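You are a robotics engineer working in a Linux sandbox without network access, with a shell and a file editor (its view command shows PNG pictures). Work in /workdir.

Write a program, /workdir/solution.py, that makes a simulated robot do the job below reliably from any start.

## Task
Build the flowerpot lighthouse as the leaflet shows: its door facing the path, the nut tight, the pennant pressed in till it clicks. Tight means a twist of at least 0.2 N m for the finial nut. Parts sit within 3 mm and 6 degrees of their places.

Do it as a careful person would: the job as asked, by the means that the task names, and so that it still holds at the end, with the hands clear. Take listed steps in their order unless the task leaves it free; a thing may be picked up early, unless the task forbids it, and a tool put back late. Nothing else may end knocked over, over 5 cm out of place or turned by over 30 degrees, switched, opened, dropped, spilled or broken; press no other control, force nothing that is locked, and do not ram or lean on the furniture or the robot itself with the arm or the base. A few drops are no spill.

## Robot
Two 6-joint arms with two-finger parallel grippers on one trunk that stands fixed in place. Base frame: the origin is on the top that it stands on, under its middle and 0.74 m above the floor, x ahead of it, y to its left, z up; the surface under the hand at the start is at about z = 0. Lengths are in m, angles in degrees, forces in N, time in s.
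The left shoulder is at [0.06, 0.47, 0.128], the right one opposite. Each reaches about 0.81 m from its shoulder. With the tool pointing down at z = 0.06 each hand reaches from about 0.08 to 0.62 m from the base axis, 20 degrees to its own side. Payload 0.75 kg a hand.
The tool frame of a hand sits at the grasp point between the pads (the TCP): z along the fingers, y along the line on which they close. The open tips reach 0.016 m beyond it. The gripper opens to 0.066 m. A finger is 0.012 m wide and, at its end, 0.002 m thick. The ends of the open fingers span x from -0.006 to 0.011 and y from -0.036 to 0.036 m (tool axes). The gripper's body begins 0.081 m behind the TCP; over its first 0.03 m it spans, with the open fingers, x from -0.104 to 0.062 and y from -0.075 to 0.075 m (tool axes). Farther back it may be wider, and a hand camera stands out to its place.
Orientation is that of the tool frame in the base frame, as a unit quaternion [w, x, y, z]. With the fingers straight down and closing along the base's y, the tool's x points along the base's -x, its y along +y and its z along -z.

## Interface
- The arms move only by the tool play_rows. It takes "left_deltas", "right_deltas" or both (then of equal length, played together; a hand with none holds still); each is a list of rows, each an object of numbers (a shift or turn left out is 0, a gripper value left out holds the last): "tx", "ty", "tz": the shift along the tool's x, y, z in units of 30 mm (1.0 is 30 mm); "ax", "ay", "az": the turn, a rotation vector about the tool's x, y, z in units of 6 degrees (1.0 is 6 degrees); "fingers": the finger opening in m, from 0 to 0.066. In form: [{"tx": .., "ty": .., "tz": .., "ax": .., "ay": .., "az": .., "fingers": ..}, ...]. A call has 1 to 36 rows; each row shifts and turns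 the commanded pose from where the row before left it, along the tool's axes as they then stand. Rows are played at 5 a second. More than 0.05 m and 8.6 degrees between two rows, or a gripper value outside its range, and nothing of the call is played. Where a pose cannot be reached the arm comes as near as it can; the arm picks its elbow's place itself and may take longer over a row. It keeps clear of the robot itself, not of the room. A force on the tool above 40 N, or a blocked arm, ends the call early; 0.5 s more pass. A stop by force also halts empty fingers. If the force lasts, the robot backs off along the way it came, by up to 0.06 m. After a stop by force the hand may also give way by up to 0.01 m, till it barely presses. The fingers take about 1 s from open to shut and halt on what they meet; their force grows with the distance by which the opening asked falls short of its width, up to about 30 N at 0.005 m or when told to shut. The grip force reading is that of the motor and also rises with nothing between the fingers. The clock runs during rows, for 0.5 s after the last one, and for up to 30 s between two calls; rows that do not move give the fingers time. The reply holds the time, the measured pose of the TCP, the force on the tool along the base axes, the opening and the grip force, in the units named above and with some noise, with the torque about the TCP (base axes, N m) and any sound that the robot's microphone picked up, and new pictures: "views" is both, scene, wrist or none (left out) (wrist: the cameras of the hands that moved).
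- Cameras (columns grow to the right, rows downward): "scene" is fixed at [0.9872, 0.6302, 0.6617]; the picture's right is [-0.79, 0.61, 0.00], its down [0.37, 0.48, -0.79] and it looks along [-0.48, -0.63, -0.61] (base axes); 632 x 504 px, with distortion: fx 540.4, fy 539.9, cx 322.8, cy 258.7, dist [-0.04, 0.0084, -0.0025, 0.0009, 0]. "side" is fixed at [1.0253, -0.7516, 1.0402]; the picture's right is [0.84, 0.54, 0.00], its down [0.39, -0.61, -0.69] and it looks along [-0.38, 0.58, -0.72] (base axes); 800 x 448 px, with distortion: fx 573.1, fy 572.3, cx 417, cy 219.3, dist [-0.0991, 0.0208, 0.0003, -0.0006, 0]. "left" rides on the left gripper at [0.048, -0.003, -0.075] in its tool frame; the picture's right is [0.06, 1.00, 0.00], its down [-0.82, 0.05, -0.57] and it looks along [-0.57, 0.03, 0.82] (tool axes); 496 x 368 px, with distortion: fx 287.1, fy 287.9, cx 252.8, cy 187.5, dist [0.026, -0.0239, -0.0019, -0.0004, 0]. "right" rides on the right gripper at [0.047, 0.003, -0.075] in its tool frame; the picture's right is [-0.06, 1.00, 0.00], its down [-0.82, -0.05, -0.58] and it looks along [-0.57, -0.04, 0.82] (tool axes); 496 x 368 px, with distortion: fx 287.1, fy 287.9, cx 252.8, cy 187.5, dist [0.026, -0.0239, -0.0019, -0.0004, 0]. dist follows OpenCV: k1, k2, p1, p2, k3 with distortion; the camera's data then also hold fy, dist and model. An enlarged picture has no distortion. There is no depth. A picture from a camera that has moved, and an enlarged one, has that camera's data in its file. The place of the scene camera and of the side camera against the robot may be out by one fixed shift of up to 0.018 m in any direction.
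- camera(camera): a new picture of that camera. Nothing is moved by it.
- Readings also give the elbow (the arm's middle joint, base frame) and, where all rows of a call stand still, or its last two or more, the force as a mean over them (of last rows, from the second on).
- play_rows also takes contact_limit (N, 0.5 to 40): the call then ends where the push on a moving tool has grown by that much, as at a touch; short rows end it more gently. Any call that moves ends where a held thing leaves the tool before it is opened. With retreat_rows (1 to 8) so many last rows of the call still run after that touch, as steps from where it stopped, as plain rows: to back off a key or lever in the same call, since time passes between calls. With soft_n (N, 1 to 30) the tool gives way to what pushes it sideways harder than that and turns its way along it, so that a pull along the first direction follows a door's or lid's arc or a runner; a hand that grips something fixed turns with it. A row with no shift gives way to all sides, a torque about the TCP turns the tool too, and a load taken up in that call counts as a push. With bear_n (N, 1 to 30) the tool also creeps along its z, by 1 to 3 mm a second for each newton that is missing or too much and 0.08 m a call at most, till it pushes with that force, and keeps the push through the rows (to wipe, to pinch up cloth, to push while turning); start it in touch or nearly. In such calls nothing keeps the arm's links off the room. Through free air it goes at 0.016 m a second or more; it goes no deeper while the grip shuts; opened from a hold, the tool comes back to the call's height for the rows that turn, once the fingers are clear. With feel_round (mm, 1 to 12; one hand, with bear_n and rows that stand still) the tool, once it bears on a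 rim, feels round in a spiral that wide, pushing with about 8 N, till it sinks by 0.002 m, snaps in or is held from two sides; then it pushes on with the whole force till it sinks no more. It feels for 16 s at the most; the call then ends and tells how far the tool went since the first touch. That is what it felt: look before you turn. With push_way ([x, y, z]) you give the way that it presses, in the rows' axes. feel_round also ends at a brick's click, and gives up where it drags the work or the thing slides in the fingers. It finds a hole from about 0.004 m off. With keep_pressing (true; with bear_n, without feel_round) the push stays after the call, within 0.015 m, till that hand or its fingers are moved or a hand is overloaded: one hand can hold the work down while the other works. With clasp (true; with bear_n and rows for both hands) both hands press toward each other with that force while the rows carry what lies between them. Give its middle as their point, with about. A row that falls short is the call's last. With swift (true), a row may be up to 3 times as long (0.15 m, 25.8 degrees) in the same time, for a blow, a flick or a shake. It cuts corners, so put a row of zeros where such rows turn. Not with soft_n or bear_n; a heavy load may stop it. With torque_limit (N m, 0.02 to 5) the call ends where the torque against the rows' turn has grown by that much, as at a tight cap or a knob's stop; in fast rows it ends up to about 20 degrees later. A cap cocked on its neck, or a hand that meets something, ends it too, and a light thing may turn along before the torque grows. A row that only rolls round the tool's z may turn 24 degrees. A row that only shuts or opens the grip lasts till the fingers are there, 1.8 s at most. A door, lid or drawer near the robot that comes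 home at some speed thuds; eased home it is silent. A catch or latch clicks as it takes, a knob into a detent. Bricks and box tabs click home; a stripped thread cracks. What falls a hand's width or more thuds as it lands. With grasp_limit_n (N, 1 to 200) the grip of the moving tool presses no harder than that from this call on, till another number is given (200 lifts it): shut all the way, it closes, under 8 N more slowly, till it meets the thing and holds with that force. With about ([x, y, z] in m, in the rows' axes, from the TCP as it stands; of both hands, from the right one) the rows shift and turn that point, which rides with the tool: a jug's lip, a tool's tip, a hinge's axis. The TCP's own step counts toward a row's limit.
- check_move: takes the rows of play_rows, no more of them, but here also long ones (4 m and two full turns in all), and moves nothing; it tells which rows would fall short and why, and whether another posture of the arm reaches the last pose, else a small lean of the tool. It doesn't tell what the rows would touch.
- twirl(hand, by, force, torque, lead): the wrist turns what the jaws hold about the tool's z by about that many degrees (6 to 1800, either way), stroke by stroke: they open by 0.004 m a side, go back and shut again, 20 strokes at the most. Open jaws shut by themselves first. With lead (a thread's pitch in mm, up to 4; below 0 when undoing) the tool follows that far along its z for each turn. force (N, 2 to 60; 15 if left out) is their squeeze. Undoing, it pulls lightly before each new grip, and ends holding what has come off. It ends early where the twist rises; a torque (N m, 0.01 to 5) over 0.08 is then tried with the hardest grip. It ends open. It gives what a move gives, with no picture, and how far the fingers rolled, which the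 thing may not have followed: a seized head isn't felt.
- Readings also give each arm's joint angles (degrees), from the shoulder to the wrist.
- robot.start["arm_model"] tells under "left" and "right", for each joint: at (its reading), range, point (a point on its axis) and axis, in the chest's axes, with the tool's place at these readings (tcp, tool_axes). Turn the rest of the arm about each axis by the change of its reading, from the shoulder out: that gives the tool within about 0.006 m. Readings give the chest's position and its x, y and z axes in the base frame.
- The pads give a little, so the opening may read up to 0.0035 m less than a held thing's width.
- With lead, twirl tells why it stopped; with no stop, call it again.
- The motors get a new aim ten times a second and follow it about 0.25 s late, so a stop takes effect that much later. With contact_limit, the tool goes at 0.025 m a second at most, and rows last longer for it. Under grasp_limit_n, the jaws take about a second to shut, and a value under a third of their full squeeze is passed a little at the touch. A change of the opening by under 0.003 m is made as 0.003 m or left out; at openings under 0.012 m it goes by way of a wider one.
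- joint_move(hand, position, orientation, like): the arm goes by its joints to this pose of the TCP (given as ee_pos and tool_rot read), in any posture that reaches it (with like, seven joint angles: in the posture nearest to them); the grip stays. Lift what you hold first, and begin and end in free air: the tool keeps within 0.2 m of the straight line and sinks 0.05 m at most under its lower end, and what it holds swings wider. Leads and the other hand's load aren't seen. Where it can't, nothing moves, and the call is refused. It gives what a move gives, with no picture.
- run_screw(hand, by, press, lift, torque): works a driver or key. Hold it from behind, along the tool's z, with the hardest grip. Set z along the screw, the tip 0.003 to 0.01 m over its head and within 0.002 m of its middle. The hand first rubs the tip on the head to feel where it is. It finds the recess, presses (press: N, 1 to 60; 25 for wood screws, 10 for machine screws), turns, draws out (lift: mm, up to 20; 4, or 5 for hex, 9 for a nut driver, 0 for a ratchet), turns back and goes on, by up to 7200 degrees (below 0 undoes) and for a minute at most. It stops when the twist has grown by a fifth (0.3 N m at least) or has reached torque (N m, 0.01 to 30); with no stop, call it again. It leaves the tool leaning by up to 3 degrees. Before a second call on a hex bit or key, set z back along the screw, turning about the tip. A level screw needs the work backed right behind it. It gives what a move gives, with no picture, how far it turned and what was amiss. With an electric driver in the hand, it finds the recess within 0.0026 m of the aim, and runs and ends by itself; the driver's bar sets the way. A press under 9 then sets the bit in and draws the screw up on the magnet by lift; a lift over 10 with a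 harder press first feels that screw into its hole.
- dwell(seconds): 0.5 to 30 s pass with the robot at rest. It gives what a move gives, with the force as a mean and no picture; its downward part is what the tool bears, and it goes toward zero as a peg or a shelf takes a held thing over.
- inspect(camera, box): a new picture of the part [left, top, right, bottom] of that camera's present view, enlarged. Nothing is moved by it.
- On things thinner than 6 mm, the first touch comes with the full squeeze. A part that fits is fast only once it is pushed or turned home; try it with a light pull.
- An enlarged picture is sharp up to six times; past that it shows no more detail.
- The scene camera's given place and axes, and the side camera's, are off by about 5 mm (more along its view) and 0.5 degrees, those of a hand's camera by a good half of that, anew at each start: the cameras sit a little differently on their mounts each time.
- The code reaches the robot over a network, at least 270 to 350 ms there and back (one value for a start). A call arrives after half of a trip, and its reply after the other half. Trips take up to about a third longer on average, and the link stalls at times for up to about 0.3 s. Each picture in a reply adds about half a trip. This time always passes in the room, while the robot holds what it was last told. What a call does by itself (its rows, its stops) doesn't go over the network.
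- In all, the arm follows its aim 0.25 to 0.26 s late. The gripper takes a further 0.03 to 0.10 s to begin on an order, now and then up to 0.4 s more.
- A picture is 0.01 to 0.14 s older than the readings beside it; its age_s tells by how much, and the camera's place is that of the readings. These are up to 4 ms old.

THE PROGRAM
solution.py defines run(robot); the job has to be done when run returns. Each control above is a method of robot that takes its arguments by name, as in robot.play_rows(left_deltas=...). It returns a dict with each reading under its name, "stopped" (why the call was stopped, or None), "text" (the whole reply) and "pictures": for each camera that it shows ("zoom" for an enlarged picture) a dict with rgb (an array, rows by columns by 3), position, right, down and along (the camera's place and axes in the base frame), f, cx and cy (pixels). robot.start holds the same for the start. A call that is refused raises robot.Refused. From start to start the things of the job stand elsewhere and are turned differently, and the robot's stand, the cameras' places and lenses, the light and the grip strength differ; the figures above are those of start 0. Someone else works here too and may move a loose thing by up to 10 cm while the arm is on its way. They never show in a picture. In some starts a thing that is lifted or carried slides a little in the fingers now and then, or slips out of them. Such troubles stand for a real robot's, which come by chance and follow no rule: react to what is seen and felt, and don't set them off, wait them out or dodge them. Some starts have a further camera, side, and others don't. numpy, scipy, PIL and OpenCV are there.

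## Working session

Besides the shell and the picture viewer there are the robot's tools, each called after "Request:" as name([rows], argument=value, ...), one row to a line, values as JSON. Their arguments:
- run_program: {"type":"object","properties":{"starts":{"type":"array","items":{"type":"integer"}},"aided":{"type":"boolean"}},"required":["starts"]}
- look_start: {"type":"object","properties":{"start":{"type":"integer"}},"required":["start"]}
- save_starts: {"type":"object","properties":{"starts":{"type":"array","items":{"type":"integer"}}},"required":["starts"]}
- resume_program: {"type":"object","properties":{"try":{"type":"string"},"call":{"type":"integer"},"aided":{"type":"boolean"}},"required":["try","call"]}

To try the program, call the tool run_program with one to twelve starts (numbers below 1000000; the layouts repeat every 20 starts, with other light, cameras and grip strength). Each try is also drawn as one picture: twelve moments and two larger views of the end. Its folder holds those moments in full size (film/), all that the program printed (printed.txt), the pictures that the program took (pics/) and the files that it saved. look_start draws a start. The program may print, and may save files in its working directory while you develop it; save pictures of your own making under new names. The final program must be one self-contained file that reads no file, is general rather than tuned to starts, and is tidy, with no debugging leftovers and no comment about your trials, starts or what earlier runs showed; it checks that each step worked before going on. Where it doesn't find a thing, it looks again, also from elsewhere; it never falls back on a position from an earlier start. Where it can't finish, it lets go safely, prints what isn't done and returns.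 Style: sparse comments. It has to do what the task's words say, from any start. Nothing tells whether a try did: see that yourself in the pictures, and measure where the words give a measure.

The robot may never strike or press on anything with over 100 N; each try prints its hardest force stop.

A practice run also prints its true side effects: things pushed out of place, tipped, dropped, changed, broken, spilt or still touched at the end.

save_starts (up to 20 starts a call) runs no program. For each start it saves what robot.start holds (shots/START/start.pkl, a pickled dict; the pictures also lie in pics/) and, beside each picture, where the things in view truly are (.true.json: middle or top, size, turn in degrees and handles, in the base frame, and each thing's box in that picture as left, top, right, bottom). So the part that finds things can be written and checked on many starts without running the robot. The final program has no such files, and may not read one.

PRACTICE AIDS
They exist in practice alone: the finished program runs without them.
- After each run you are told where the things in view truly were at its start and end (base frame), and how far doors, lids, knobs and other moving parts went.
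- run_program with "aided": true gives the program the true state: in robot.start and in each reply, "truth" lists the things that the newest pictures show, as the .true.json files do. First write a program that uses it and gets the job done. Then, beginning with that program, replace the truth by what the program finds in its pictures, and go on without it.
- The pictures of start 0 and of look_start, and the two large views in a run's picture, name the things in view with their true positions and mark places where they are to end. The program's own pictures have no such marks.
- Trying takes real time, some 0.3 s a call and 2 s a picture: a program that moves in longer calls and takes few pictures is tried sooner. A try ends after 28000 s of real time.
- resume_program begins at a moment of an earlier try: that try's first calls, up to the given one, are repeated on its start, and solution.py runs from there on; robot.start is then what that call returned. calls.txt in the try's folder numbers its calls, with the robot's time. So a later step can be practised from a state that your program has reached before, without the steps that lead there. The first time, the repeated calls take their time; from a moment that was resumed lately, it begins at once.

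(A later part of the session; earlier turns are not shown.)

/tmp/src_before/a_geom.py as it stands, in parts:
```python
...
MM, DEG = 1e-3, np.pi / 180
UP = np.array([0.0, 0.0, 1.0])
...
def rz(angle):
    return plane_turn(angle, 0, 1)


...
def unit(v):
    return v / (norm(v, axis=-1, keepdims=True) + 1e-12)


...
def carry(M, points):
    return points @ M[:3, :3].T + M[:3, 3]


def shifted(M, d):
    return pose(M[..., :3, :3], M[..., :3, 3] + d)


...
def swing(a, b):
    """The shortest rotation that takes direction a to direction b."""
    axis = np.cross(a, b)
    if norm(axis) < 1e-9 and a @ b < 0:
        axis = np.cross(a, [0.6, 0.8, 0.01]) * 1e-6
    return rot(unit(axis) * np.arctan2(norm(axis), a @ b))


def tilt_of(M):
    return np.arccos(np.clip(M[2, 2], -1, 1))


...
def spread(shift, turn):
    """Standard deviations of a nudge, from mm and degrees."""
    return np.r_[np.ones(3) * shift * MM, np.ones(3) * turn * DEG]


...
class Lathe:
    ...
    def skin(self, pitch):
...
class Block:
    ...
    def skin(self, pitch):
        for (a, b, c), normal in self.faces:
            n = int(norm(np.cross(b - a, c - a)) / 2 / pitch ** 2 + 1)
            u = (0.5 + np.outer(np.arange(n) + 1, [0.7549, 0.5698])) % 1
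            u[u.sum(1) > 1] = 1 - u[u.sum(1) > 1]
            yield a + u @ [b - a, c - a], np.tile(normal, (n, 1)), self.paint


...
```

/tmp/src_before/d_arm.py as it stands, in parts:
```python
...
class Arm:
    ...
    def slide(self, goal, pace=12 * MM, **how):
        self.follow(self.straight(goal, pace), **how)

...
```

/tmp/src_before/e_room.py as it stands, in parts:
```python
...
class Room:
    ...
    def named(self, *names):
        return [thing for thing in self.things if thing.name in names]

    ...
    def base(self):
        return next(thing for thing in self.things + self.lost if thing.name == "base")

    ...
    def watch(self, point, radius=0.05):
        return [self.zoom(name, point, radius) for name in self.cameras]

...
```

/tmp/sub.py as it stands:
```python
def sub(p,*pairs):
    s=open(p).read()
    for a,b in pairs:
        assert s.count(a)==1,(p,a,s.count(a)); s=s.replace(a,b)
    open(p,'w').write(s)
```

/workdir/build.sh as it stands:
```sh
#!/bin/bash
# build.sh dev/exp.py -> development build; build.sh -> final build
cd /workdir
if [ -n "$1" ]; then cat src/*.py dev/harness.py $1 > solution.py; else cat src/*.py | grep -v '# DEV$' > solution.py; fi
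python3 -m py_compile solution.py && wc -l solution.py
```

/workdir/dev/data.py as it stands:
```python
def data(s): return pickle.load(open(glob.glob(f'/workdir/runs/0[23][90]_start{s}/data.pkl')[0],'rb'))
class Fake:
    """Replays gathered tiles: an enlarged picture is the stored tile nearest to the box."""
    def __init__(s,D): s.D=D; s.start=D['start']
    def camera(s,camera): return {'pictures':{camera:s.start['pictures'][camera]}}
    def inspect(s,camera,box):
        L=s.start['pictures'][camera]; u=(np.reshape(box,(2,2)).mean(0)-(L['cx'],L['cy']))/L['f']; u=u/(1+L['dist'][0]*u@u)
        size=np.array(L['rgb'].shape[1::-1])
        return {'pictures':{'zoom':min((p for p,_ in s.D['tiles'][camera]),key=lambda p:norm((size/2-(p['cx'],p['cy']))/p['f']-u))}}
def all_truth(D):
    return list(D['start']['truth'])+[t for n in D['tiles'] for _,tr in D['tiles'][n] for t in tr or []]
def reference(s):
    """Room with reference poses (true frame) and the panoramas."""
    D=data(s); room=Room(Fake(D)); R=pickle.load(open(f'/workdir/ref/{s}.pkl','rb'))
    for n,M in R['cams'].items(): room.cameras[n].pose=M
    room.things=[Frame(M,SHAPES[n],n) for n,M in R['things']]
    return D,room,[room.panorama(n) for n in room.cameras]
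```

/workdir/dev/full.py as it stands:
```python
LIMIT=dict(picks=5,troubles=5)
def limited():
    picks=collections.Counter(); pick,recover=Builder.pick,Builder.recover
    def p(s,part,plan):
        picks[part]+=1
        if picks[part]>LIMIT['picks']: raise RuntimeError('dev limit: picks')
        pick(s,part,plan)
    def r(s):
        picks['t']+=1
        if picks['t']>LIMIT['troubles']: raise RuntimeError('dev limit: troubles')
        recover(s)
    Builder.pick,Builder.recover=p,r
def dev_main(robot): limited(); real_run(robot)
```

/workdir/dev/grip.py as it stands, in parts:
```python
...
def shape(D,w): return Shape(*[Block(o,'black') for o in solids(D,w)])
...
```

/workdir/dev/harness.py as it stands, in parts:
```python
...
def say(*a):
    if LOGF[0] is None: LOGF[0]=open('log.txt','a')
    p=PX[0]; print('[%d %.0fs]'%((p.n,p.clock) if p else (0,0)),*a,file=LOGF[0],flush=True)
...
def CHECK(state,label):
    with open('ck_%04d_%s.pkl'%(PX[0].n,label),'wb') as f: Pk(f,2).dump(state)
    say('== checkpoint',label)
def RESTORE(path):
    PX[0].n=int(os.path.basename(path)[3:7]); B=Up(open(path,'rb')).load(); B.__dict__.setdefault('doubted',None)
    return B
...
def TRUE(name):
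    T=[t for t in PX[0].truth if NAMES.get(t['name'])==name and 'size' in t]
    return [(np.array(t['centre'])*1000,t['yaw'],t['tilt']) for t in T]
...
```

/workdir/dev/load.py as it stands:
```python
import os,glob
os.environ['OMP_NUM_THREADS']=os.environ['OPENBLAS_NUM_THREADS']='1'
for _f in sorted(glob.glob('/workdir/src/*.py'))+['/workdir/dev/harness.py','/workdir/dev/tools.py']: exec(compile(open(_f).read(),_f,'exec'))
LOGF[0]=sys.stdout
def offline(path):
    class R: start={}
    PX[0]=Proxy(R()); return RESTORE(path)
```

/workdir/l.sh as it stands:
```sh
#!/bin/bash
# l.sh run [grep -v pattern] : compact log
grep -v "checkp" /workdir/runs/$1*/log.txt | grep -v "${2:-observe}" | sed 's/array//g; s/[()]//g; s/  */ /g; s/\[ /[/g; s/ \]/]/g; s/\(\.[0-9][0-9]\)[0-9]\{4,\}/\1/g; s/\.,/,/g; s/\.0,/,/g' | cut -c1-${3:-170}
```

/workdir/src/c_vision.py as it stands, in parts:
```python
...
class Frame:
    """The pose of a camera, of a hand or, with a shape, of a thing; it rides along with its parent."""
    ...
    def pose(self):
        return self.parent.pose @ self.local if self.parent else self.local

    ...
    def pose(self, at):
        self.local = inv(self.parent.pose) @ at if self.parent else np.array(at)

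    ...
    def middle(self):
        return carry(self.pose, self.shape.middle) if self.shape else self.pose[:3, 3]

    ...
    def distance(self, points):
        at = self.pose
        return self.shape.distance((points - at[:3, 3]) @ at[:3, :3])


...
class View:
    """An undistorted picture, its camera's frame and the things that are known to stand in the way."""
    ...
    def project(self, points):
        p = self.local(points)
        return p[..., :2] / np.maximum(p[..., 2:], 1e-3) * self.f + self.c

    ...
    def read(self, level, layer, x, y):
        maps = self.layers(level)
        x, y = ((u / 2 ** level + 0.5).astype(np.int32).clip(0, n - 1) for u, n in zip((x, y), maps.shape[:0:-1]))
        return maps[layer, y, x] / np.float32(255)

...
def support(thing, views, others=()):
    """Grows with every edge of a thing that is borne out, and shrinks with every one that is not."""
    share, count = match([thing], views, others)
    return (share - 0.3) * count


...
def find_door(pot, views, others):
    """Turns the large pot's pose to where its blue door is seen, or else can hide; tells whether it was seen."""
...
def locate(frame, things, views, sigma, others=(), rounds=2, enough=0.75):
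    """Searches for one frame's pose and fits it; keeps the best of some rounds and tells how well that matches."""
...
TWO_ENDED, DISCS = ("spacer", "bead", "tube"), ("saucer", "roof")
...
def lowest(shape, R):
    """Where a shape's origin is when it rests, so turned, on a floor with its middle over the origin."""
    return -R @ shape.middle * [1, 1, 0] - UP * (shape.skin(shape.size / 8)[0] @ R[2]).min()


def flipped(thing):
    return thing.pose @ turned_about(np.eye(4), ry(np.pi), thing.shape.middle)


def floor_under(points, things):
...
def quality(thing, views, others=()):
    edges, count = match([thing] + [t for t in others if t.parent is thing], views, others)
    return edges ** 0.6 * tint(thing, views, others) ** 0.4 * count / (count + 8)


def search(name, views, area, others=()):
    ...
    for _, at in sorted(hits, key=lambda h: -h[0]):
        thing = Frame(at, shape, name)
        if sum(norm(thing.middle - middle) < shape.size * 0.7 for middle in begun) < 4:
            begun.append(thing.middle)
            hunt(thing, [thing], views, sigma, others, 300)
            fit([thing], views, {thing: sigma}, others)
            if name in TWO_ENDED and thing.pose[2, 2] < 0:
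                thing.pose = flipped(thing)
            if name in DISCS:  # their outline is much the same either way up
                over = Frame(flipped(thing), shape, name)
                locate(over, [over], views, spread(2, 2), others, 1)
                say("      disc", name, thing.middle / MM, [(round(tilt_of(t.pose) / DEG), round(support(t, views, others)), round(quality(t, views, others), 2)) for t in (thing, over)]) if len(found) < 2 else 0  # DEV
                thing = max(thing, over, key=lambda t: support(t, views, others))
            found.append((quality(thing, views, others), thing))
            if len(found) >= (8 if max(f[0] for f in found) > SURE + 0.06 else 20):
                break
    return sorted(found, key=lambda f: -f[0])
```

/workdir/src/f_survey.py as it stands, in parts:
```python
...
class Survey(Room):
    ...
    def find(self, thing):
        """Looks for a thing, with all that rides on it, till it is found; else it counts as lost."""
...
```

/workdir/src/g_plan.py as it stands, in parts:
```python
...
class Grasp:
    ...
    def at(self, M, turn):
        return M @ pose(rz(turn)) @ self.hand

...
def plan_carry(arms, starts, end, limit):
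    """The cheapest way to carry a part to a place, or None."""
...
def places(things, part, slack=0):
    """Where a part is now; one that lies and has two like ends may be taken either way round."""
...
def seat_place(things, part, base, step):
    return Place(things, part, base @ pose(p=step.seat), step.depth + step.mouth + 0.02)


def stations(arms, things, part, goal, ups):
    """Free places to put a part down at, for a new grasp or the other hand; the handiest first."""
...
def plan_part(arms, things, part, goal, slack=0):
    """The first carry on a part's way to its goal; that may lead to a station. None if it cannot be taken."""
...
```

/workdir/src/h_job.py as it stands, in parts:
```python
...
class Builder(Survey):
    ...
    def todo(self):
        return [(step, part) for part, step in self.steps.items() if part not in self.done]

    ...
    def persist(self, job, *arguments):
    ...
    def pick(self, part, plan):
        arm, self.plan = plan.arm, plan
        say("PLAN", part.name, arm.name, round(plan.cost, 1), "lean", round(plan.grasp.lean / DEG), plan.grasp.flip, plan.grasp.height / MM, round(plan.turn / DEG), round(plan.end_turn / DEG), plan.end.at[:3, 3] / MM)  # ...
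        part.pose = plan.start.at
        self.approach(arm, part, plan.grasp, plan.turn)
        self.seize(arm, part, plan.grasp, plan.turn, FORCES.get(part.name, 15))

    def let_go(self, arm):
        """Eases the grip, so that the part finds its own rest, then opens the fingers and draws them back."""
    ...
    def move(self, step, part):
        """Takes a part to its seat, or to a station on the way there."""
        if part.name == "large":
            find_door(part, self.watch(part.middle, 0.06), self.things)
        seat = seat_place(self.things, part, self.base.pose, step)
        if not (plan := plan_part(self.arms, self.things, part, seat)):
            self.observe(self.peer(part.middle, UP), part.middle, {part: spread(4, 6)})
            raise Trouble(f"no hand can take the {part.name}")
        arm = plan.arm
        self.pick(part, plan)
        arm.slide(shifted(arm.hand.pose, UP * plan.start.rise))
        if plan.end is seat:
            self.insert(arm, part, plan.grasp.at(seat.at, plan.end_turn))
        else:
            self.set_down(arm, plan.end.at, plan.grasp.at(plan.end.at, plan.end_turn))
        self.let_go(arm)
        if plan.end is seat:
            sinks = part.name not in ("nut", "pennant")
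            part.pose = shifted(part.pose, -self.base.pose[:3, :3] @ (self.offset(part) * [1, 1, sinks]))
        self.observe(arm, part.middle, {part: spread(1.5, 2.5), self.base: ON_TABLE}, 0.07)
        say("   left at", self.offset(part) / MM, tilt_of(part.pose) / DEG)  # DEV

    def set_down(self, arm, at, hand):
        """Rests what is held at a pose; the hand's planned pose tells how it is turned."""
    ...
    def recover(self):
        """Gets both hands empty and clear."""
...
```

```bash
cd /workdir && cat > dev/e14.py <<'EOF'
LIMIT=dict(picks=6,troubles=8)
exec(open('/workdir/dev/full.py').read().split('\n',1)[1].replace('def dev_main','def unused'))
def dev_main(robot):
    B=RESTORE('/workdir/runs/042_start1007/ck_0337_small.pkl')
    for name in DISCS:
        p=B.named(name)[0]; seat=seat_place(B.things,p,B.base.pose,B.steps[p]); starts=places(B.things,p)
        plans=[pl for st in stations(B.arms,B.things,p,seat,[(1,0,-0.6)]) if (pl:=plan_carry(B.arms,starts,st,20))]
        say('flip plans',len(plans)); plan=min(plans,key=lambda x:x.cost); arm=plan.arm
        try:
            B.pick(p,plan); arm.slide(shifted(arm.hand.pose,UP*0.05)); B.set_down(arm,plan.end.at,plan.grasp.at(plan.end.at,plan.end_turn)); B.let_go(arm)
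        except Trouble as t: say('T',t)
        B.recover(); B.find(p); say('FLIPPED',TRUE(name))
    CHECK(B,'flipped'); limited()
    while B.todo[0][0].name!='nut': B.persist(B.mount,*B.todo[0])
EOF
python3 - <<'EOF'
s=open('/workdir/dev/e14.py').read().split('\n'); f=open('/workdir/dev/full.py').read().split('\n')
open('/workdir/dev/e14.py','w').write('\n'.join([s[0]]+[l for l in f[1:] if not l.startswith('def dev_main')]+s[2:]))
EOF
./build.sh dev/e14.py
```

```text
2446 solution.py
```

Request:
resume_program(try="042_start1007", call=337, aided=true)

```text
start 1007: the program ran to its end; ended at 697 s after 25 calls; force stops 0; side effects: none; picture: runs/043_start1007/film.png
truly, at the start (base frame, m): lighthouse base middle [0.477, -0.095, 0.116], turned 91.0 degrees; large tower pot middle [0.463, -0.284, 0.04], turned -180.0 degrees; medium tower pot middle [0.477, -0.437, 0.036], turned 163.0 degrees; small tower pot middle [0.582, -0.271, 0.032], turned 144.0 degrees; wooden spacer middle [0.569, -0.483, 0.028], turned 43.0 degrees; wooden spacer middle [0.55, -0.427, 0.028], turned -82.0 degrees; gallery saucer middle [0.392, 0.118, 0.016], turned -173.0 degrees; lamp bead middle [0.369, 0.275, 0.02], turned -163.0 degrees; lantern tube middle [0.643, 0.157, 0.022], turned 22.0 degrees; lantern roof middle [0.625, 0.039, 0.01], turned 102.0 degrees; toy hut middle [0.652, 0.231, 0.02], turned -170.0 degrees; toy tree middle [0.433, 0.186, 0.021], turned -130.0 degrees; finial nut middle [0.43, 0.329, 0.011], turned 6.0 degrees; blue pennant middle [0.584, 0.244, 0.013], turned -13.0 degrees; leaflet middle [0.212, -0.126, 0.133], turned 94.0 degrees; ware board middle [0.492, 0.18, 0.012], turned 93.0 degrees
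truly, at the end (base frame, m): lighthouse base middle [0.432, -0.064, 0.116], turned -169.0 degrees; large tower pot middle [0.432, -0.064, 0.055], turned -169.0 degrees; medium tower pot middle [0.432, -0.063, 0.102], turned -72.0 degrees; small tower pot middle [0.432, -0.064, 0.149], turned 170.0 degrees; wooden spacer middle [0.432, -0.063, 0.105], turned 46.0 degrees; wooden spacer middle [0.432, -0.064, 0.148], turned -49.0 degrees; gallery saucer middle [0.391, 0.191, 0.016], turned -171.0 degrees; lamp bead middle [0.369, 0.275, 0.02], turned -163.0 degrees; lantern tube middle [0.643, 0.157, 0.022], turned 22.0 degrees; lantern roof middle [0.625, 0.039, 0.01], turned 102.0 degrees; toy hut middle [0.36, -0.066, 0.044], turned -168.0 degrees; toy tree middle [0.497, -0.033, 0.043], turned 146.0 degrees; finial nut middle [0.43, 0.329, 0.011], turned 6.0 degrees; blue pennant middle [0.584, 0.244, 0.013], turned -13.0 degrees; tea towel middle [0.317, 0.454, 0.018], its own corners [[0.324, 0.44, 0.001], [0.37, 0.546, 0.005], [0.362, 0.539, 0.014], [0.209, 0.378, 0.001]], 30% lying open; ware board middle [0.507, -0.374, 0.005], turned 89.0 degrees
Traceback (most recent call last):
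  File "solution.py", line 2410, in run
    try: dev_main(PX[0])
         ~~~~~~~~^^^^^^^
  File "solution.py", line 2440, in dev_main
    say('flip plans',len(plans)); plan=min(plans,key=lambda x:x.cost); arm=plan.arm
                                       ~~~^^^^^^^^^^^^^^^^^^^^^^^^^^^
ValueError: min() iterable argument is empty

cpu 20.575630323000002
```

```bash
cd /workdir && ./l.sh 043_start1007 xxx 200 | head -20; cat dev/mc.py | cut -c1-250; cat dev/dry.py | head -8 | cut -c1-250
```

```text
[337 632s] flip plans 16
[337 632s] PLAN saucer left 2.6 lean 52 1 10.0 350 170 [440. 117.1 38.3]
[344 659s] observe1 left {'saucer': 0.81} moved [-0.5 1.2 -0.8 -0.2 -0.2 -0.2]
[346 665s] at grasp [0.1 -0.1 0.6 0.2 -0.2 0.2] [-0.9 1.2 0.7]
[347 668s] shut 57.0 58.0 [0.1 0.3 0.2] 12.8
[349 673s] !! ['stopped in row 7 left hand: the held thing left the tool; the commanded pose is now the measured one'] stopped in row 7 left hand: the held thing left the tool; the commanded pose is n
[350 675s] T the left arm stopped: stopped in row 7 left hand: the held thing left the tool; the commanded pose is now the measured one
[360 693s] disc saucer [397.6 225.1 39.5] [102, -35, 0.25, 79, -16, 0.26]
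[360 693s] disc saucer [396.6 230.4 39.2] [119, -20, 0.26, 61, -28, 0.24]
[360 693s] find saucer 0.27 [395.9 222.8 36.8] 79 was [383.4 247. 109.2] [[391, 191, 16.], -171, 0]
[362 693s] disc saucer [391.4 192.3 15.3] [0, 209, 0.82, 179, 118, 0.78]
[362 693s] disc saucer [391.4 192.2 15.2] [179, 119, 0.78, 0, 208, 0.81]
[362 693s] find saucer 0.77 [390.9 192.2 14.6] 0 was [383.4 247. 109.2] [[391, 191, 16.], -171, 0]
[362 693s] FLIPPED [[391, 191, 16.], -171, 0]
[362 693s] flip plans 0
[362 693s] Traceback most recent call last:
 File "solution.py", line 2410, in run
 try: dev_mainPX[0]
 ~~~~~~~~^^^^^^^
 File "solution.py", line 2440, in dev_main
exec(open('/workdir/dev/load.py').read())
np.set_printoptions(precision=3)
rng=np.random.default_rng(int(sys.argv[1])); T0=time.time()
cks=[f for f in glob.glob('/workdir/runs/03[67]_*/ck_*') if not f.endswith(('flag.pkl','pennant.pkl','surveyed.pkl'))]
slack=[0]
def say(*a):
    if a[0]=='   slack': slack[0]+=1
n=0
while time.time()-T0<float(sys.argv[2]):
    f=cks[rng.integers(len(cks))]; B=offline(f)
    if not B.todo: continue
    st,p=B.todo[0]; others=[t for t in B.things if t is not p]
    if p not in B.things: continue
    was=p.pose; low=carry(was,p.shape.skin(3*MM)[0])[:,2].min()
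    for _ in range(100):
        a=rng.uniform(0,2*np.pi); d=rng.uniform(.04,.1); R=was[:3,:3] if tilt_of(was)>60*DEG else np.eye(3); R=rz(rng.uniform(-.5,.5))@R
        spot=(carry(was,p.shape.middle)+rz(a)@[d,0,0])*[1,1,0]; p.pose=pose(R,spot+lowest(p.shape,R))
        sk=carry(p.pose,p.shape.skin(4*MM)[0]); fl=floor_under(sk,others)
        if np.ptp(fl)>0 or fl[0]>.01 or not .25<spot[0]<.68: continue
        p.pose=shifted(p.pose,UP*fl[0]); sk=sk+UP*fl[0]
        if min(t.distance(sk).min() for t in others if t.name!='board')>.008: break
    else: continue
    slack[0]=0; t=time.time(); G=seat_place(B.things,p,B.base.pose,st); P=plan_part(B.arms,B.things,p,G); n+=1
    if not P or slack[0] or P.cost>12:
        near=min((t.distance(sk).min(),t.name) for t in others if t.name!='board')
        print(f.split('/')[-2],p.name,p.middle,round(tilt_of(p.pose)/DEG),'reach',round(min(a.reach(p.pose) for a in B.arms),2),'near',round(near[0]/MM),near[1],'slack',slack[0],P and (round(P.cost,1),P.end is G),round(time.time()-t),flush=True)
print('n',n)
exec(open('/workdir/dev/load.py').read()); exec(open('/workdir/dev/data.py').read())
def layout(s):
    class R: start=pickle.load(open(f'/workdir/shots/{s}/start.pkl','rb'))
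    room=Survey(R); F=pickle.load(open(f'/workdir/ref/found{s}.pkl','rb'))
    room.things=[Frame(M,SHAPES[n],n) if n!='clutter' else Frame(np.eye(4),Shape(Block(M/MM,'cloth')),n) for n,M in F['things']]
    return room
def dry(room):
    txt=''; tot=0; done=[]
```

```bash
cd /workdir && cat > dev/mc2.py <<'EOF'
exec(open('/workdir/dev/load.py').read())
np.set_printoptions(precision=3)
rng=np.random.default_rng(int(sys.argv[1])); T0=time.time(); only=sys.argv[3:]
cks=[f for f in glob.glob('/workdir/runs/03[67]_*/ck_*')+glob.glob('/workdir/runs/042_*/ck_*') if not f.endswith(('flag.pkl','pennant.pkl','surveyed.pkl'))]
def say(*a): pass
REST={'saucer':[UP,-UP],'roof':[UP,(0.29,0,-0.96)],'spacer':[UP,(1,0,0)],'bead':[UP,(1,0,0)],'tube':[UP,(1,0,0)],'nut':[UP,-UP,(1,0,-.3)],'pennant':[(-0.2,1,0)],
 'tree':[(1,0,-.3),(1,0,.35)],'hut':[UP,(1,0,0),(0,1,0)]}|dict.fromkeys(('large','medium','small'),[UP,-UP,(1,0,-.22)])
res=collections.defaultdict(list)
while time.time()-T0<float(sys.argv[2]):
    f=cks[rng.integers(len(cks))]; B=offline(f)
    if not B.todo: continue
    st,p=B.todo[0]; others=[t for t in B.things if t is not p]
    if p not in B.things or only and p.name not in only: continue
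    was=p.middle; k=rng.integers(len(REST[p.name])); up=unit(np.array(REST[p.name][k],float))
    for _ in range(200):
        R=rz(rng.uniform(0,7))@swing(up,UP); spot=(was+(B.base.middle-was)*rng.uniform(0,1)+rng.normal(size=3)*.04)*[1,1,0]; p.pose=pose(R,spot+lowest(p.shape,R))
        sk=carry(p.pose,p.shape.skin(4*MM)[0]); fl=floor_under(sk,others)
        if np.ptp(fl)>0 or not .25<spot[0]<.68: continue
        p.pose=shifted(p.pose,UP*(fl[0]+.0003)); sk=sk+UP*(fl[0]+.0003)
        if min(t.distance(sk+UP*.002).min() for t in others if t.name!='board')>.001: break
    else: continue
    near=min((t.distance(sk).min(),t.name) for t in others if t.name not in('board','base')); t=time.time(); ok=0; at=p.middle
    for n in range(4):
        G=seat_place(B.things,p,B.base.pose,st); P=plan_part(B.arms,B.things,p,G)
        if not P: break
        if P.end is G: ok=n+1; break
        p.pose=P.end.at
        if p.name in DISCS and tilt_of(p.pose)>.5: p.pose=pose(p=np.r_[p.middle[:2],floor_under(p.middle[None],others)[0]])
    res[p.name,k].append(ok)
    if not ok: print(f.split('/')[-2],p.name,k,at,'floor',round(fl[0]/MM),'near',round(near[0]/MM),near[1],'steps',n,round(time.time()-t),flush=True)
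for k in sorted(res): print(k[0],int(k[1]),collections.Counter(res[k]).most_common())
EOF
(python3 dev/mc2.py 1 450 > /tmp/a.txt 2>&1 & python3 dev/mc2.py 2 450 saucer roof > /tmp/b.txt 2>&1; wait); cat /tmp/a.txt; echo; tail -30 /tmp/b.txt
```

```text
036_start19 saucer 1 [0.441 0.092 0.015] floor 8 near 37 leaflet steps 0 11
042_start1005 roof 1 [0.618 0.055 0.01 ] floor 0 near 71 tree steps 0 17
bead 0 [(1, 11)]
bead 1 [(1, 12)]
hut 0 [(1, 3), (2, 1)]
hut 1 [(2, 5), (1, 1)]
hut 2 [(2, 2), (1, 1)]
large 0 [(1, 8)]
large 1 [(2, 6)]
large 2 [(1, 6), (2, 2)]
medium 0 [(1, 4)]
medium 1 [(2, 9)]
medium 2 [(1, 10), (2, 1)]
nut 0 [(1, 12)]
nut 1 [(2, 5)]
nut 2 [(1, 2)]
pennant 0 [(1, 17)]
roof 0 [(1, 10)]
roof 1 [(1, 9), (2, 3), (0, 1)]
saucer 0 [(1, 3), (2, 1)]
saucer 1 [(2, 4), (0, 1)]
small 0 [(1, 4)]
small 1 [(2, 7)]
small 2 [(1, 5)]
spacer 0 [(1, 18), (2, 1)]
spacer 1 [(1, 20)]
tube 0 [(1, 3)]
tube 1 [(1, 7)]

037_start7 roof 0 [ 0.564 -0.012  0.009] floor 0 near 36 tree steps 0 5
037_start10 saucer 1 [0.321 0.057 0.007] floor 0 near 0 leaflet steps 0 15
036_start0 saucer 1 [0.334 0.034 0.007] floor 0 near 24 leaflet steps 0 14
042_start1006 roof 1 [0.529 0.063 0.01 ] floor 0 near 44 hut steps 0 17
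roof 0 [(1, 57), (0, 1)]
roof 1 [(1, 38), (2, 14), (0, 1)]
saucer 0 [(1, 56), (2, 1)]
saucer 1 [(2, 49), (0, 2)]
```

```bash
cd /workdir && ls runs/042_start1002/ck_*small* && cat > /tmp/p.py <<'EOF'
import glob
s=open('/workdir/dev/e14.py').read()
s=s.replace('/workdir/runs/042_start1007/ck_0337_small.pkl',glob.glob('/workdir/runs/042_start1002/ck_*small.pkl')[0]).replace('[(1,0,-0.6)]','[(1,0,-0.6),(1,0,-0.3)]').replace('st,20))]','st,30))]')
s=s.replace("plan=min(plans,key=lambda x:x.cost); arm=plan.arm","plan=min(plans,key=lambda x:x.cost+5*x.end.at[2,2]); arm=plan.arm")
open('/workdir/dev/e14.py','w').write(s)
EOF
python3 /tmp/p.py; ./build.sh dev/e14.py
```

```text
runs/042_start1002/ck_0362_small.pkl
2446 solution.py
```

Request:
resume_program(try="042_start1002", call=362, aided=true)

```text
start 1002: the program ran to its end; ended at 1218 s after 295 calls; force stops 0; side effects: none; picture: runs/044_start1002/film.png
truly, at the start (base frame, m): lighthouse base middle [0.547, 0.014, 0.116], turned 5.0 degrees; large tower pot middle [0.496, -0.204, 0.04], turned 82.0 degrees; medium tower pot middle [0.477, -0.336, 0.036], turned 105.0 degrees; small tower pot middle [0.58, -0.367, 0.032], turned 25.0 degrees; wooden spacer middle [0.725, -0.323, 0.009], turned -95.0 degrees; wooden spacer middle [0.574, -0.284, 0.028], turned 175.0 degrees; gallery saucer middle [0.402, 0.394, 0.014], turned 115.0 degrees; lamp bead middle [0.431, 0.285, 0.02], turned -76.0 degrees; lantern tube middle [0.494, 0.132, 0.021], turned -70.0 degrees; lantern roof middle [0.503, 0.297, 0.019], turned 96.0 degrees; toy hut middle [0.662, 0.16, 0.029], turned 125.0 degrees; toy tree middle [0.582, 0.392, 0.04], turned -158.0 degrees; finial nut middle [0.555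, 0.166, 0.022], turned 148.0 degrees; blue pennant middle [0.605, 0.241, 0.013], turned -4.0 degrees; leaflet middle [0.258, 0.001, 0.133], turned 91.0 degrees; ware board middle [0.544, 0.272, 0.012], turned 93.0 degrees
truly, at the end (base frame, m): lighthouse base middle [0.472, 0.014, 0.116], turned 5.0 degrees; large tower pot middle [0.473, 0.015, 0.055], turned 4.0 degrees; medium tower pot middle [0.473, 0.014, 0.102], turned -140.0 degrees; small tower pot middle [0.473, 0.014, 0.149], turned 146.0 degrees; wooden spacer middle [0.473, 0.015, 0.105], turned 142.0 degrees; wooden spacer middle [0.472, 0.014, 0.148], turned -69.0 degrees; gallery saucer middle [0.473, 0.014, 0.179], turned -105.0 degrees; lamp bead middle [0.473, 0.015, 0.188], turned 142.0 degrees; lantern tube middle [0.473, 0.014, 0.193], turned -67.0 degrees; lantern roof middle [0.473, 0.015, 0.213], turned -158.0 degrees; toy hut middle [0.544, 0.009, 0.044], turned 5.0 degrees; toy tree middle [0.405, -0.01, 0.043], turned 143.0 degrees; finial nut middle [0.555, 0.166, 0.022], turned 148.0 degrees; blue pennant middle [0.606, 0.242, 0.013], turned -4.0 degrees; leaflet middle [0.258, 0.001, 0.133], turned 91.0 degrees; ware board middle [0.544, 0.272, 0.012], turned 93.0 degrees
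the saucer is not where it should be
the saucer is not where it should be
the saucer is not where it should be
cpu 93.09789592
```

```bash
cd /workdir && ./l.sh 044_start1002 "observe\|  seen\|at grasp\|shut" 170 | head -70
```

```text
[362 644s] flip plans 101
[362 644s] PLAN saucer left 1.1 lean 66 0 10.0 170 170 [630. 339.2 38.2]
[387 710s] disc saucer [628.9 363.6 13.9] [180, 133, 0.78, 1, 118, 0.65]
[387 710s] disc saucer [629. 363.6 14.3] [1, 118, 0.63, 180, 134, 0.78]
[387 710s] find saucer 0.78 [628.9 363.6 13.9] 180 was [629.2 345.4 34.3] [[633, 361, 16.], -116, 180]
[387 710s] FLIPPED [[633, 361, 16.], -116, 180]
[387 710s] flip plans 36
[387 710s] PLAN roof left 0.7 lean 56 0 10.0 80 180 [514.1 277.1 34.1]
[413 779s] disc roof [507.4 248.2 17.5] [177, 0, 0.44, 0, 136, 0.87]
[413 779s] disc roof [501.3 253.2 20.8] [21, -2, 0.43, 160, -20, 0.4]
[413 779s] find roof 0.84 [500.6 243.8 15.8] 180 was [509.9 270.1 30.1] [[505, 241, 19.], 46, 180]
[413 779s] FLIPPED [[505, 241, 19.], 46, 180]
[417 779s] via [0.6 0.3 0.] 66 2.17 left 0.60
[417 779s] PLAN saucer left 2.2 lean 132 0 4.0 350 190 [630. 351.2 33.1]
[449 847s] ALARM saucer 0.1 0.39 376
[451 847s] disc saucer [636.1 368. 14.8] [0, 220, 0.81, 180, 128, 0.79]
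[451 847s] disc saucer [636.1 368.1 14.8] [180, 127, 0.79, 0, 220, 0.81]
[451 847s] find saucer 0.8 [636.1 368.1 14.9] 180 was [631.2 344.7 36.3] [[641, 366, 16.], -54, 0]
[451 847s] via [0.6 0.3 0.] 66 2.10 left 0.60
[451 847s] PLAN saucer left 2.1 lean 132 0 4.0 170 190 [630. 351.2 33.1]
[482 910s] ALARM saucer 0.1 0.33 374
[484 910s] disc saucer [630.6 368.8 13.8] [180, 133, 0.78, 1, 117, 0.64]
[484 910s] disc saucer [630.6 368.8 14.1] [1, 119, 0.63, 180, 134, 0.79]
[484 910s] find saucer 0.78 [630.6 368.8 13.8] 180 was [630.9 344.8 35.7] [[635, 366, 16.], -102, 180]
[484 910s] via [0.6 0.3 0.] 66 2.17 left 0.60
[484 910s] PLAN saucer left 2.2 lean 132 0 4.0 260 190 [630. 351.2 33.1]
[514 975s] ALARM saucer 0.15 0.38 376
[516 975s] disc saucer [632.3 365.6 17.4] [176, 17, 0.49, 0, 225, 0.82]
[516 975s] disc saucer [631.5 367.7 17.] [0, 91, 0.6, 180, 127, 0.79]
[516 975s] find saucer 0.8 [630.1 371. 14.5] 0 was [631.5 344.7 35.8] [[635, 369, 16.], -51, 0]
[516 975s] PLAN saucer left 0.8 lean 40 0 10.0 260 310 [467.4 16.8 171.5]
[543 1027s] seat [0.4 -0.6 -0.1] [0.5 0.2 2.3]
[549 1033s] left at [0.5 -0.6 -0.5] 0.14
[549 1033s] DONE saucer [0.5 -0.6 -0.5] 0.10 51.18
[553 1033s] PLAN bead left 0.5 lean 40 0 15.0 100 310 [467.2 16.9 176.2]
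[579 1090s] seat [-0.4 0.1 0.6] [0.5 0.6 0.2]
[585 1096s] left at [-0. 0.1 -0.4] 0.04
[585 1096s] DONE bead [-0. 0.1 -0.4] 0.12 -150.46
[589 1096s] PLAN tube left 0.3 lean 40 0 22.0 180 310 [467.1 16.8 176.2]
[617 1149s] seat [1.2 -1.1 -0.7] [2.4 -2.5 3.4]
[623 1155s] left at [1. -1.4 -0.6] 0.29
[623 1155s] DONE tube [1. -1.4 -0.6] 0.21 130.76
[627 1155s] PLAN roof left 8.1 lean 120 1 5.0 210 270 [467.2 16.9 205.3]
[651 1210s] seat [0.3 0.6 0.1] [-1.6 0.6 0.8]
[657 1216s] left at [0.4 0.2 -0.6] 0.11
[657 1216s] DONE roof [0.4 0.2 -0.6] 0.12 61.54
```

```bash
cd /workdir && cat > /tmp/p.py <<'EOF'
exec(open('/workdir/dev/sub.py').read())
s=open('src/c_vision.py').read(); a=s.index('            if name in DISCS:  # their outline'); b=s.index('            found.append((quality(thing, views, others), thing))')
open('src/c_vision.py','w').write(s[:a]+s[b:])
sub('src/c_vision.py',
('''def flipped(thing):''','''def find_top(disc, views, others):
    """Tells by its inner edges which way up a disc lies, since its outline is much the same either way."""
    rest, both = [t for t in others if t is not disc], [Frame(at, disc.shape) for at in (disc.pose, flipped(disc))]
    for way in both:
        locate(way, [way], views, spread(2, 2), rest)
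    say("   top", disc.name, [(round(tilt_of(t.pose) / DEG), round(support(t, views, rest))) for t in both])  # DEV
    if support(both[1], views, rest) > 1.08 * support(both[0], views, rest) > 0:
        disc.pose = both[1].pose


def flipped(thing):'''))
sub('src/h_job.py',
('''            find_door(part, self.watch(part.middle, 0.06), self.things)
        seat =''','''            find_door(part, self.watch(part.middle, 0.06), self.things)
        elif part.name in DISCS:
            find_top(part, self.watch(part.middle, 0.045), self.things)
        seat ='''))
EOF
python3 /tmp/p.py; cat > /tmp/t.py <<'EOF'
exec(open('/workdir/dev/load.py').read())
from PIL import Image
# pictures of the upside-down and upright discs taken by `find`
run='/workdir/runs/044_start1002'; B=offline(glob.glob(run+'/ck_*flipped.pkl')[0])
calls=[l.split() for l in open(run+'/calls.txt') if l[0].isdigit()]; print(calls[0],calls[-1],len(calls))
pics=sorted(glob.glob(run+'/pics/*.png')); print(len(pics),[os.path.basename(p) for p in pics[:24]])
EOF
python3 /tmp/t.py
```

```text
['1', '0.2', 's', 'camera'] ['657', '1217.4', 's', 'camera'] 657
138 ['404_right.png', '409_zoom.png', '410_zoom.png', '411_left.png', '418_zoom.png', '419_zoom.png', '420_left.png', '430_zoom.png', '431_zoom.png', '434_zoom.png', '435_zoom.png', '436_left.png', '444_zoom.png', '445_zoom.png', '446_left.png', '458_zoom.png', '459_zoom.png', '460_zoom.png', '461_zoom.png', '462_zoom.png', '463_zoom.png', '466_zoom.png', '467_zoom.png', '468_left.png']
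```

```bash
cd /workdir && cat >> /tmp/t.py <<'EOF'
def view(n,cam):
    f=f'{run}/pics/{n}_zoom.png'; d=json.load(open(f[:-3]+'json')); d['rgb']=np.array(Image.open(f).convert('RGB')); return View(d,B.cameras[cam])
import copy
for name,ns in (('saucer',(430,431)),('roof',(458,459))):
    t=B.named(name)[0]; vs=[view(ns[0],'scene'),view(ns[1],'side')]; print(name,[v.project(t.middle).round() for v in vs],tilt_of(t.pose)/DEG)
    for k in range(2):
        for sub in (vs,vs[:1]):
            at=t.pose
            if k: t.pose=flipped(t); locate(t,[t],sub,spread(2,2),B.things)
            find_top(t,sub,B.things); print('   ->',round(tilt_of(t.pose)/DEG)); t.pose=at
EOF
python3 /tmp/t.py | tail -n +3
```

```text
saucer [array([325., 270.]), array([430., 291.])] 179.844310118447
[413 0s]    top saucer [(180, 134), (1, 118)]
   -> 180
[413 0s]    top saucer [(180, 59), (1, 53)]
   -> 180
[413 0s]    top saucer [(1, 118), (180, 134)]
   -> 180
[413 0s]    top saucer [(1, 53), (180, 59)]
   -> 180
roof [array([261., 290.]), array([341., 194.])] 179.95964120139556
[413 0s]    top roof [(180, 187), (0, 138)]
   -> 180
[413 0s]    top roof [(180, 89), (0, 65)]
   -> 180
[413 0s]    top roof [(0, 137), (180, 187)]
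   -> 180
[413 0s]    top roof [(0, 65), (180, 89)]
   -> 180
```

```bash
cd /workdir && sed -i 's/    return (share - 0.3) \* count/    return (share - 0.35) * count/; s/> 1.08 \* support/> 1.05 * support/' src/c_vision.py && for r in runs/042_*; do echo "== $r picks $(grep -c PLAN $r/log.txt) strokes $(grep -c STROKE $r/log.txt) winds $(grep -c ' wind ' $r/log.txt) seen $(grep -c ' seen ' $r/log.txt)"; ./l.sh ${r#runs/} xxx 150 | grep "TROUBLE\|ALARM\| find \|wriggle\|flag\|heard\|slack\|observe[37]" | grep -v "no hand\|slack" | cut -c1-130; done | head -120
```

```text
== runs/042_start1000 picks 15 strokes 3 winds 20 seen 40
[279 537s] observe7 right {'medium': 0.16} moved [0. 0. 0. 0. 0. 0.]
[279 537s] TROUBLE the medium is not where it should be ['persist', 'mount', 'move', 'p', 'pick', 'approach', 'observe']
[286 551s] ALARM medium 0.06 0.03 382
[288 551s] find medium 0.33 [502.1 -241.6 52.3] 74 was [528.7 -261. 35.] []
[290 551s] find medium 0.85 [470.8 -230.4 34.7] 0 was [528.7 -261. 35.] []
[894 1810s] wriggle 0.0 [-0.2 0.1 2.] [0.1 -0.3 0.4]
[905 1820s] flag 0 19.00
[923 1850s] flag 0 -0.20
[946 1900s] !! ['heard: snap'] None
== runs/042_start1001 picks 16 strokes 2 winds 20 seen 47
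[125 242s] ALARM nut 0.65 0.3 51
[127 242s] find nut 0.8 [463.8 376.8 21.] 0 was [463.8 376.8 21.] []
[382 694s] observe7 left {'saucer': 0.7} moved [-0.5 0.2 -1.3 0. 0.1 -0.2]
[412 746s] ALARM nut 0.69 0.29 89
[414 746s] find nut 0.8 [463.8 376.8 21.] 0 was [463.8 376.8 21.] []
[461 824s] ALARM nut 0.68 0.3 89
[463 824s] find nut 0.8 [463.8 376.8 21.] 0 was [463.8 376.8 21.] []
[513 910s] ALARM nut 0.69 0.3 89
[515 910s] find nut 0.8 [463.8 376.8 21.] 0 was [463.8 376.8 21.] []
[555 982s] ALARM nut 0.69 0.28 89
[557 982s] find nut 0.8 [463.8 376.8 21.] 0 was [463.8 376.8 21.] []
[907 1818s] ALARM tree 0.12 0.44 174
[909 1818s] find tree 0.25 [494.7 61.9 56.5] 19 was [481.2 64.6 41.2] []
[911 1818s] find tree 0.41 [403.7 -28.9 34.7] 102 was [481.2 64.6 41.2] []
[934 1839s] find tree 0.71 [513.5 -116.2 10.7] 106 was [481.2 64.6 41.2] []
[959 1903s] wriggle 8.0 [0.6 -0.4 2.5] [1.4 -2. -0.4]
[960 1905s] wriggle -0.0 [0.2 -0.2 -0.2] [1.2 -3. -1.8]
[971 1915s] flag -4 177.48
[992 1958s] flag 0 73.14
[1012 1998s] flag 0 1.00
[1034 2051s] !! ['heard: snap'] None
[1078 2154s] observe7 left {'tree': 0.46, 'base': 0.61} moved [0.1 -0.8 0.4 -0.2 0.2 -0.1]
[1088 2178s] observe7 left {'tree': 0.5, 'base': 0.64} moved [0.3 -0.3 0.1 -0.2 0.2 0.2]
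== runs/042_start1002 picks 14 strokes 1 winds 24 seen 44
[888 1672s] observe3 left {'base': 0.76} moved [-0.1 0.1 -0.1 0.2 0. 0.5]
[920 1737s] wriggle 8.0 [0.7 -0.4 8.8] [-0.1 -0.5 1.8]
[921 1740s] wriggle -8.0 [0.2 -0.7 1.7] [1. -0.9 -0.7]
[922 1742s] wriggle 0.0 [0.3 -0.5 1.3] [1.8 -2.8 0.9]
[933 1751s] flag 0 34.88
[952 1781s] flag 0 -1.09
[971 1827s] !! ['heard: snap'] None
== runs/042_start1003 picks 22 strokes 1 winds 20 seen 45
[70 146s] observe7 right {'base': 0.16} moved [0. 0. 0. 0. 0. 0.]
[70 146s] TROUBLE the base is not where it should be ['persist', 'mount', 'arrange_base', 'p', 'pick', 'approach', 'observe']
[75 158s] ALARM base 0.08 0.57 439
[77 158s] find base 0.82 [598.9 -91.6 115.1] 0 was [543.3 -97. 115.4] []
[281 631s] TROUBLE the right arm stopped: stopped in row 8 right hand: the held thing left the tool; the commanded pose is now the
[292 646s] find large 0.78 [414.6 -315.9 38.7] 0 was [423.1 -312.7 90.9] []
[459 942s] !! ['heard: thud', 'stopped in row 13 right hand: the held thing left the tool; the commanded pose is now the measured 
[460 943s] TROUBLE the right arm stopped: stopped in row 13 right hand: the held thing left the tool; the commanded pose is now th
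[471 956s] find small 0.19 [389.5 -58. 148.5] 0 was [515.2 -230.8 227.] []
[473 956s] find small 0.54 [558.8 -222.7 21.1] 180 was [515.2 -230.8 227.] []
[498 956s] find small 0.55 [558.8 -222.8 21.1] 179 was [515.2 -230.8 227.] []
[500 987s] find small 0.58 [558.9 -222.7 21.] 180 was [515.2 -230.8 227.] []
[1106 2337s] wriggle 8.0 [-0.4 0.1 1.] [0.7 -1.8 0.4]
[1107 2339s] wriggle -0.0 [0.1 0.4 0.9] [0. 1.2 -0.6]
[1118 2350s] flag 0 -71.97
[1140 2400s] flag 0 -2.26
[1158 2450s] !! ['heard: snap'] None
== runs/042_start1004 picks 14 strokes 2 winds 20 seen 40
[858 1645s] wriggle 8.0 [-0.4 0.6 7.9] [-1.4 2.1 0.2]
[859 1648s] wriggle -8.0 [-0.2 -0.1 2.3] [-1.2 0.7 -0.3]
[860 1650s] wriggle 0.0 [-0.3 0.3 2.6] [-1. 2.1 -0.1]
[871 1661s] flag 0 -142.39
[897 1717s] flag -8 -50.21
[915 1757s] flag 0 -1.27
[932 1802s] !! ['heard: snap'] None
== runs/042_start1005 picks 15 strokes 2 winds 20 seen 40
[490 863s] TROUBLE the left arm stopped: stopped in row 6 left hand: the held thing left the tool; the commanded pose is now the m
[501 877s] find roof 0.1 [622.9 174.7 144.6] 16 was [622.9 174.7 144.6] []
[503 877s] find roof 0.88 [653.6 222.2 14.1] 25 was [622.9 174.7 144.6] []
[880 1687s] wriggle 0.0 [0.3 -0.7 0.7] [0.7 -1. 1.1]
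[891 1697s] flag 0 168.69
[910 1740s] flag 0 59.39
[930 1779s] flag 0 0.88
[952 1823s] !! ['heard: snap'] None
== runs/042_start1006 picks 15 strokes 1 winds 20 seen 41
[926 1844s] wriggle 0.0 [-0.5 0.6 2.] [0.4 0.1 0.2]
[937 1854s] flag 0 -50.06
[958 1898s] flag 0 -0.49
[980 1946s] !! ['heard: snap'] None
== runs/042_start1007 picks 9 strokes 0 winds 0 seen 21
[353 666s] TROUBLE the left arm stopped: stopped in row 8 left hand: the held thing left the tool; the commanded pose is now the m
[364 681s] find saucer 0.23 [432.2 -63.4 178.3] 0 was [419.4 66. 121.5] []
[366 681s] find saucer 0.8 [407.4 91.9 15.1] 179 was [419.4 66. 121.5] []
== runs/042_start1008 picks 14 strokes 2 winds 20 seen 49
[636 1125s] observe3 right {'base': 0.71, 'nut': 0.74} moved [-0.2 -0.2 0.2 -0. -0.1 0.1]
[875 1678s] ALARM pennant 0.31 0.83 63
[877 1678s] find pennant 0.82 [452.4 226.6 12.1] 90 was [450. 226.9 12.] []
[901 1743s] wriggle 0.0 [0.8 -0.3 3.6] [-0.7 0.7 2.9]
[912 1754s] flag 0 -139.06
[935 1808s] flag 0 -30.64
[953 1842s] flag 0 -1.31
[978 1899s] !! ['heard: snap'] None
== runs/042_start1009 picks 14 strokes 2 winds 20 seen 40
[876 1748s] wriggle 8.0 [0.5 0. 1.8] [-0.6 -0.1 -0.3]
[877 1750s] wriggle -0.0 [-0. -0. 1.5] [0.7 -0.6 -1.1]
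[888 1761s] flag 0 -143.53
[909 1810s] flag 0 -31.51
[928 1853s] flag 0 -0.99
[947 1898s] !! ['heard: snap'] None
```

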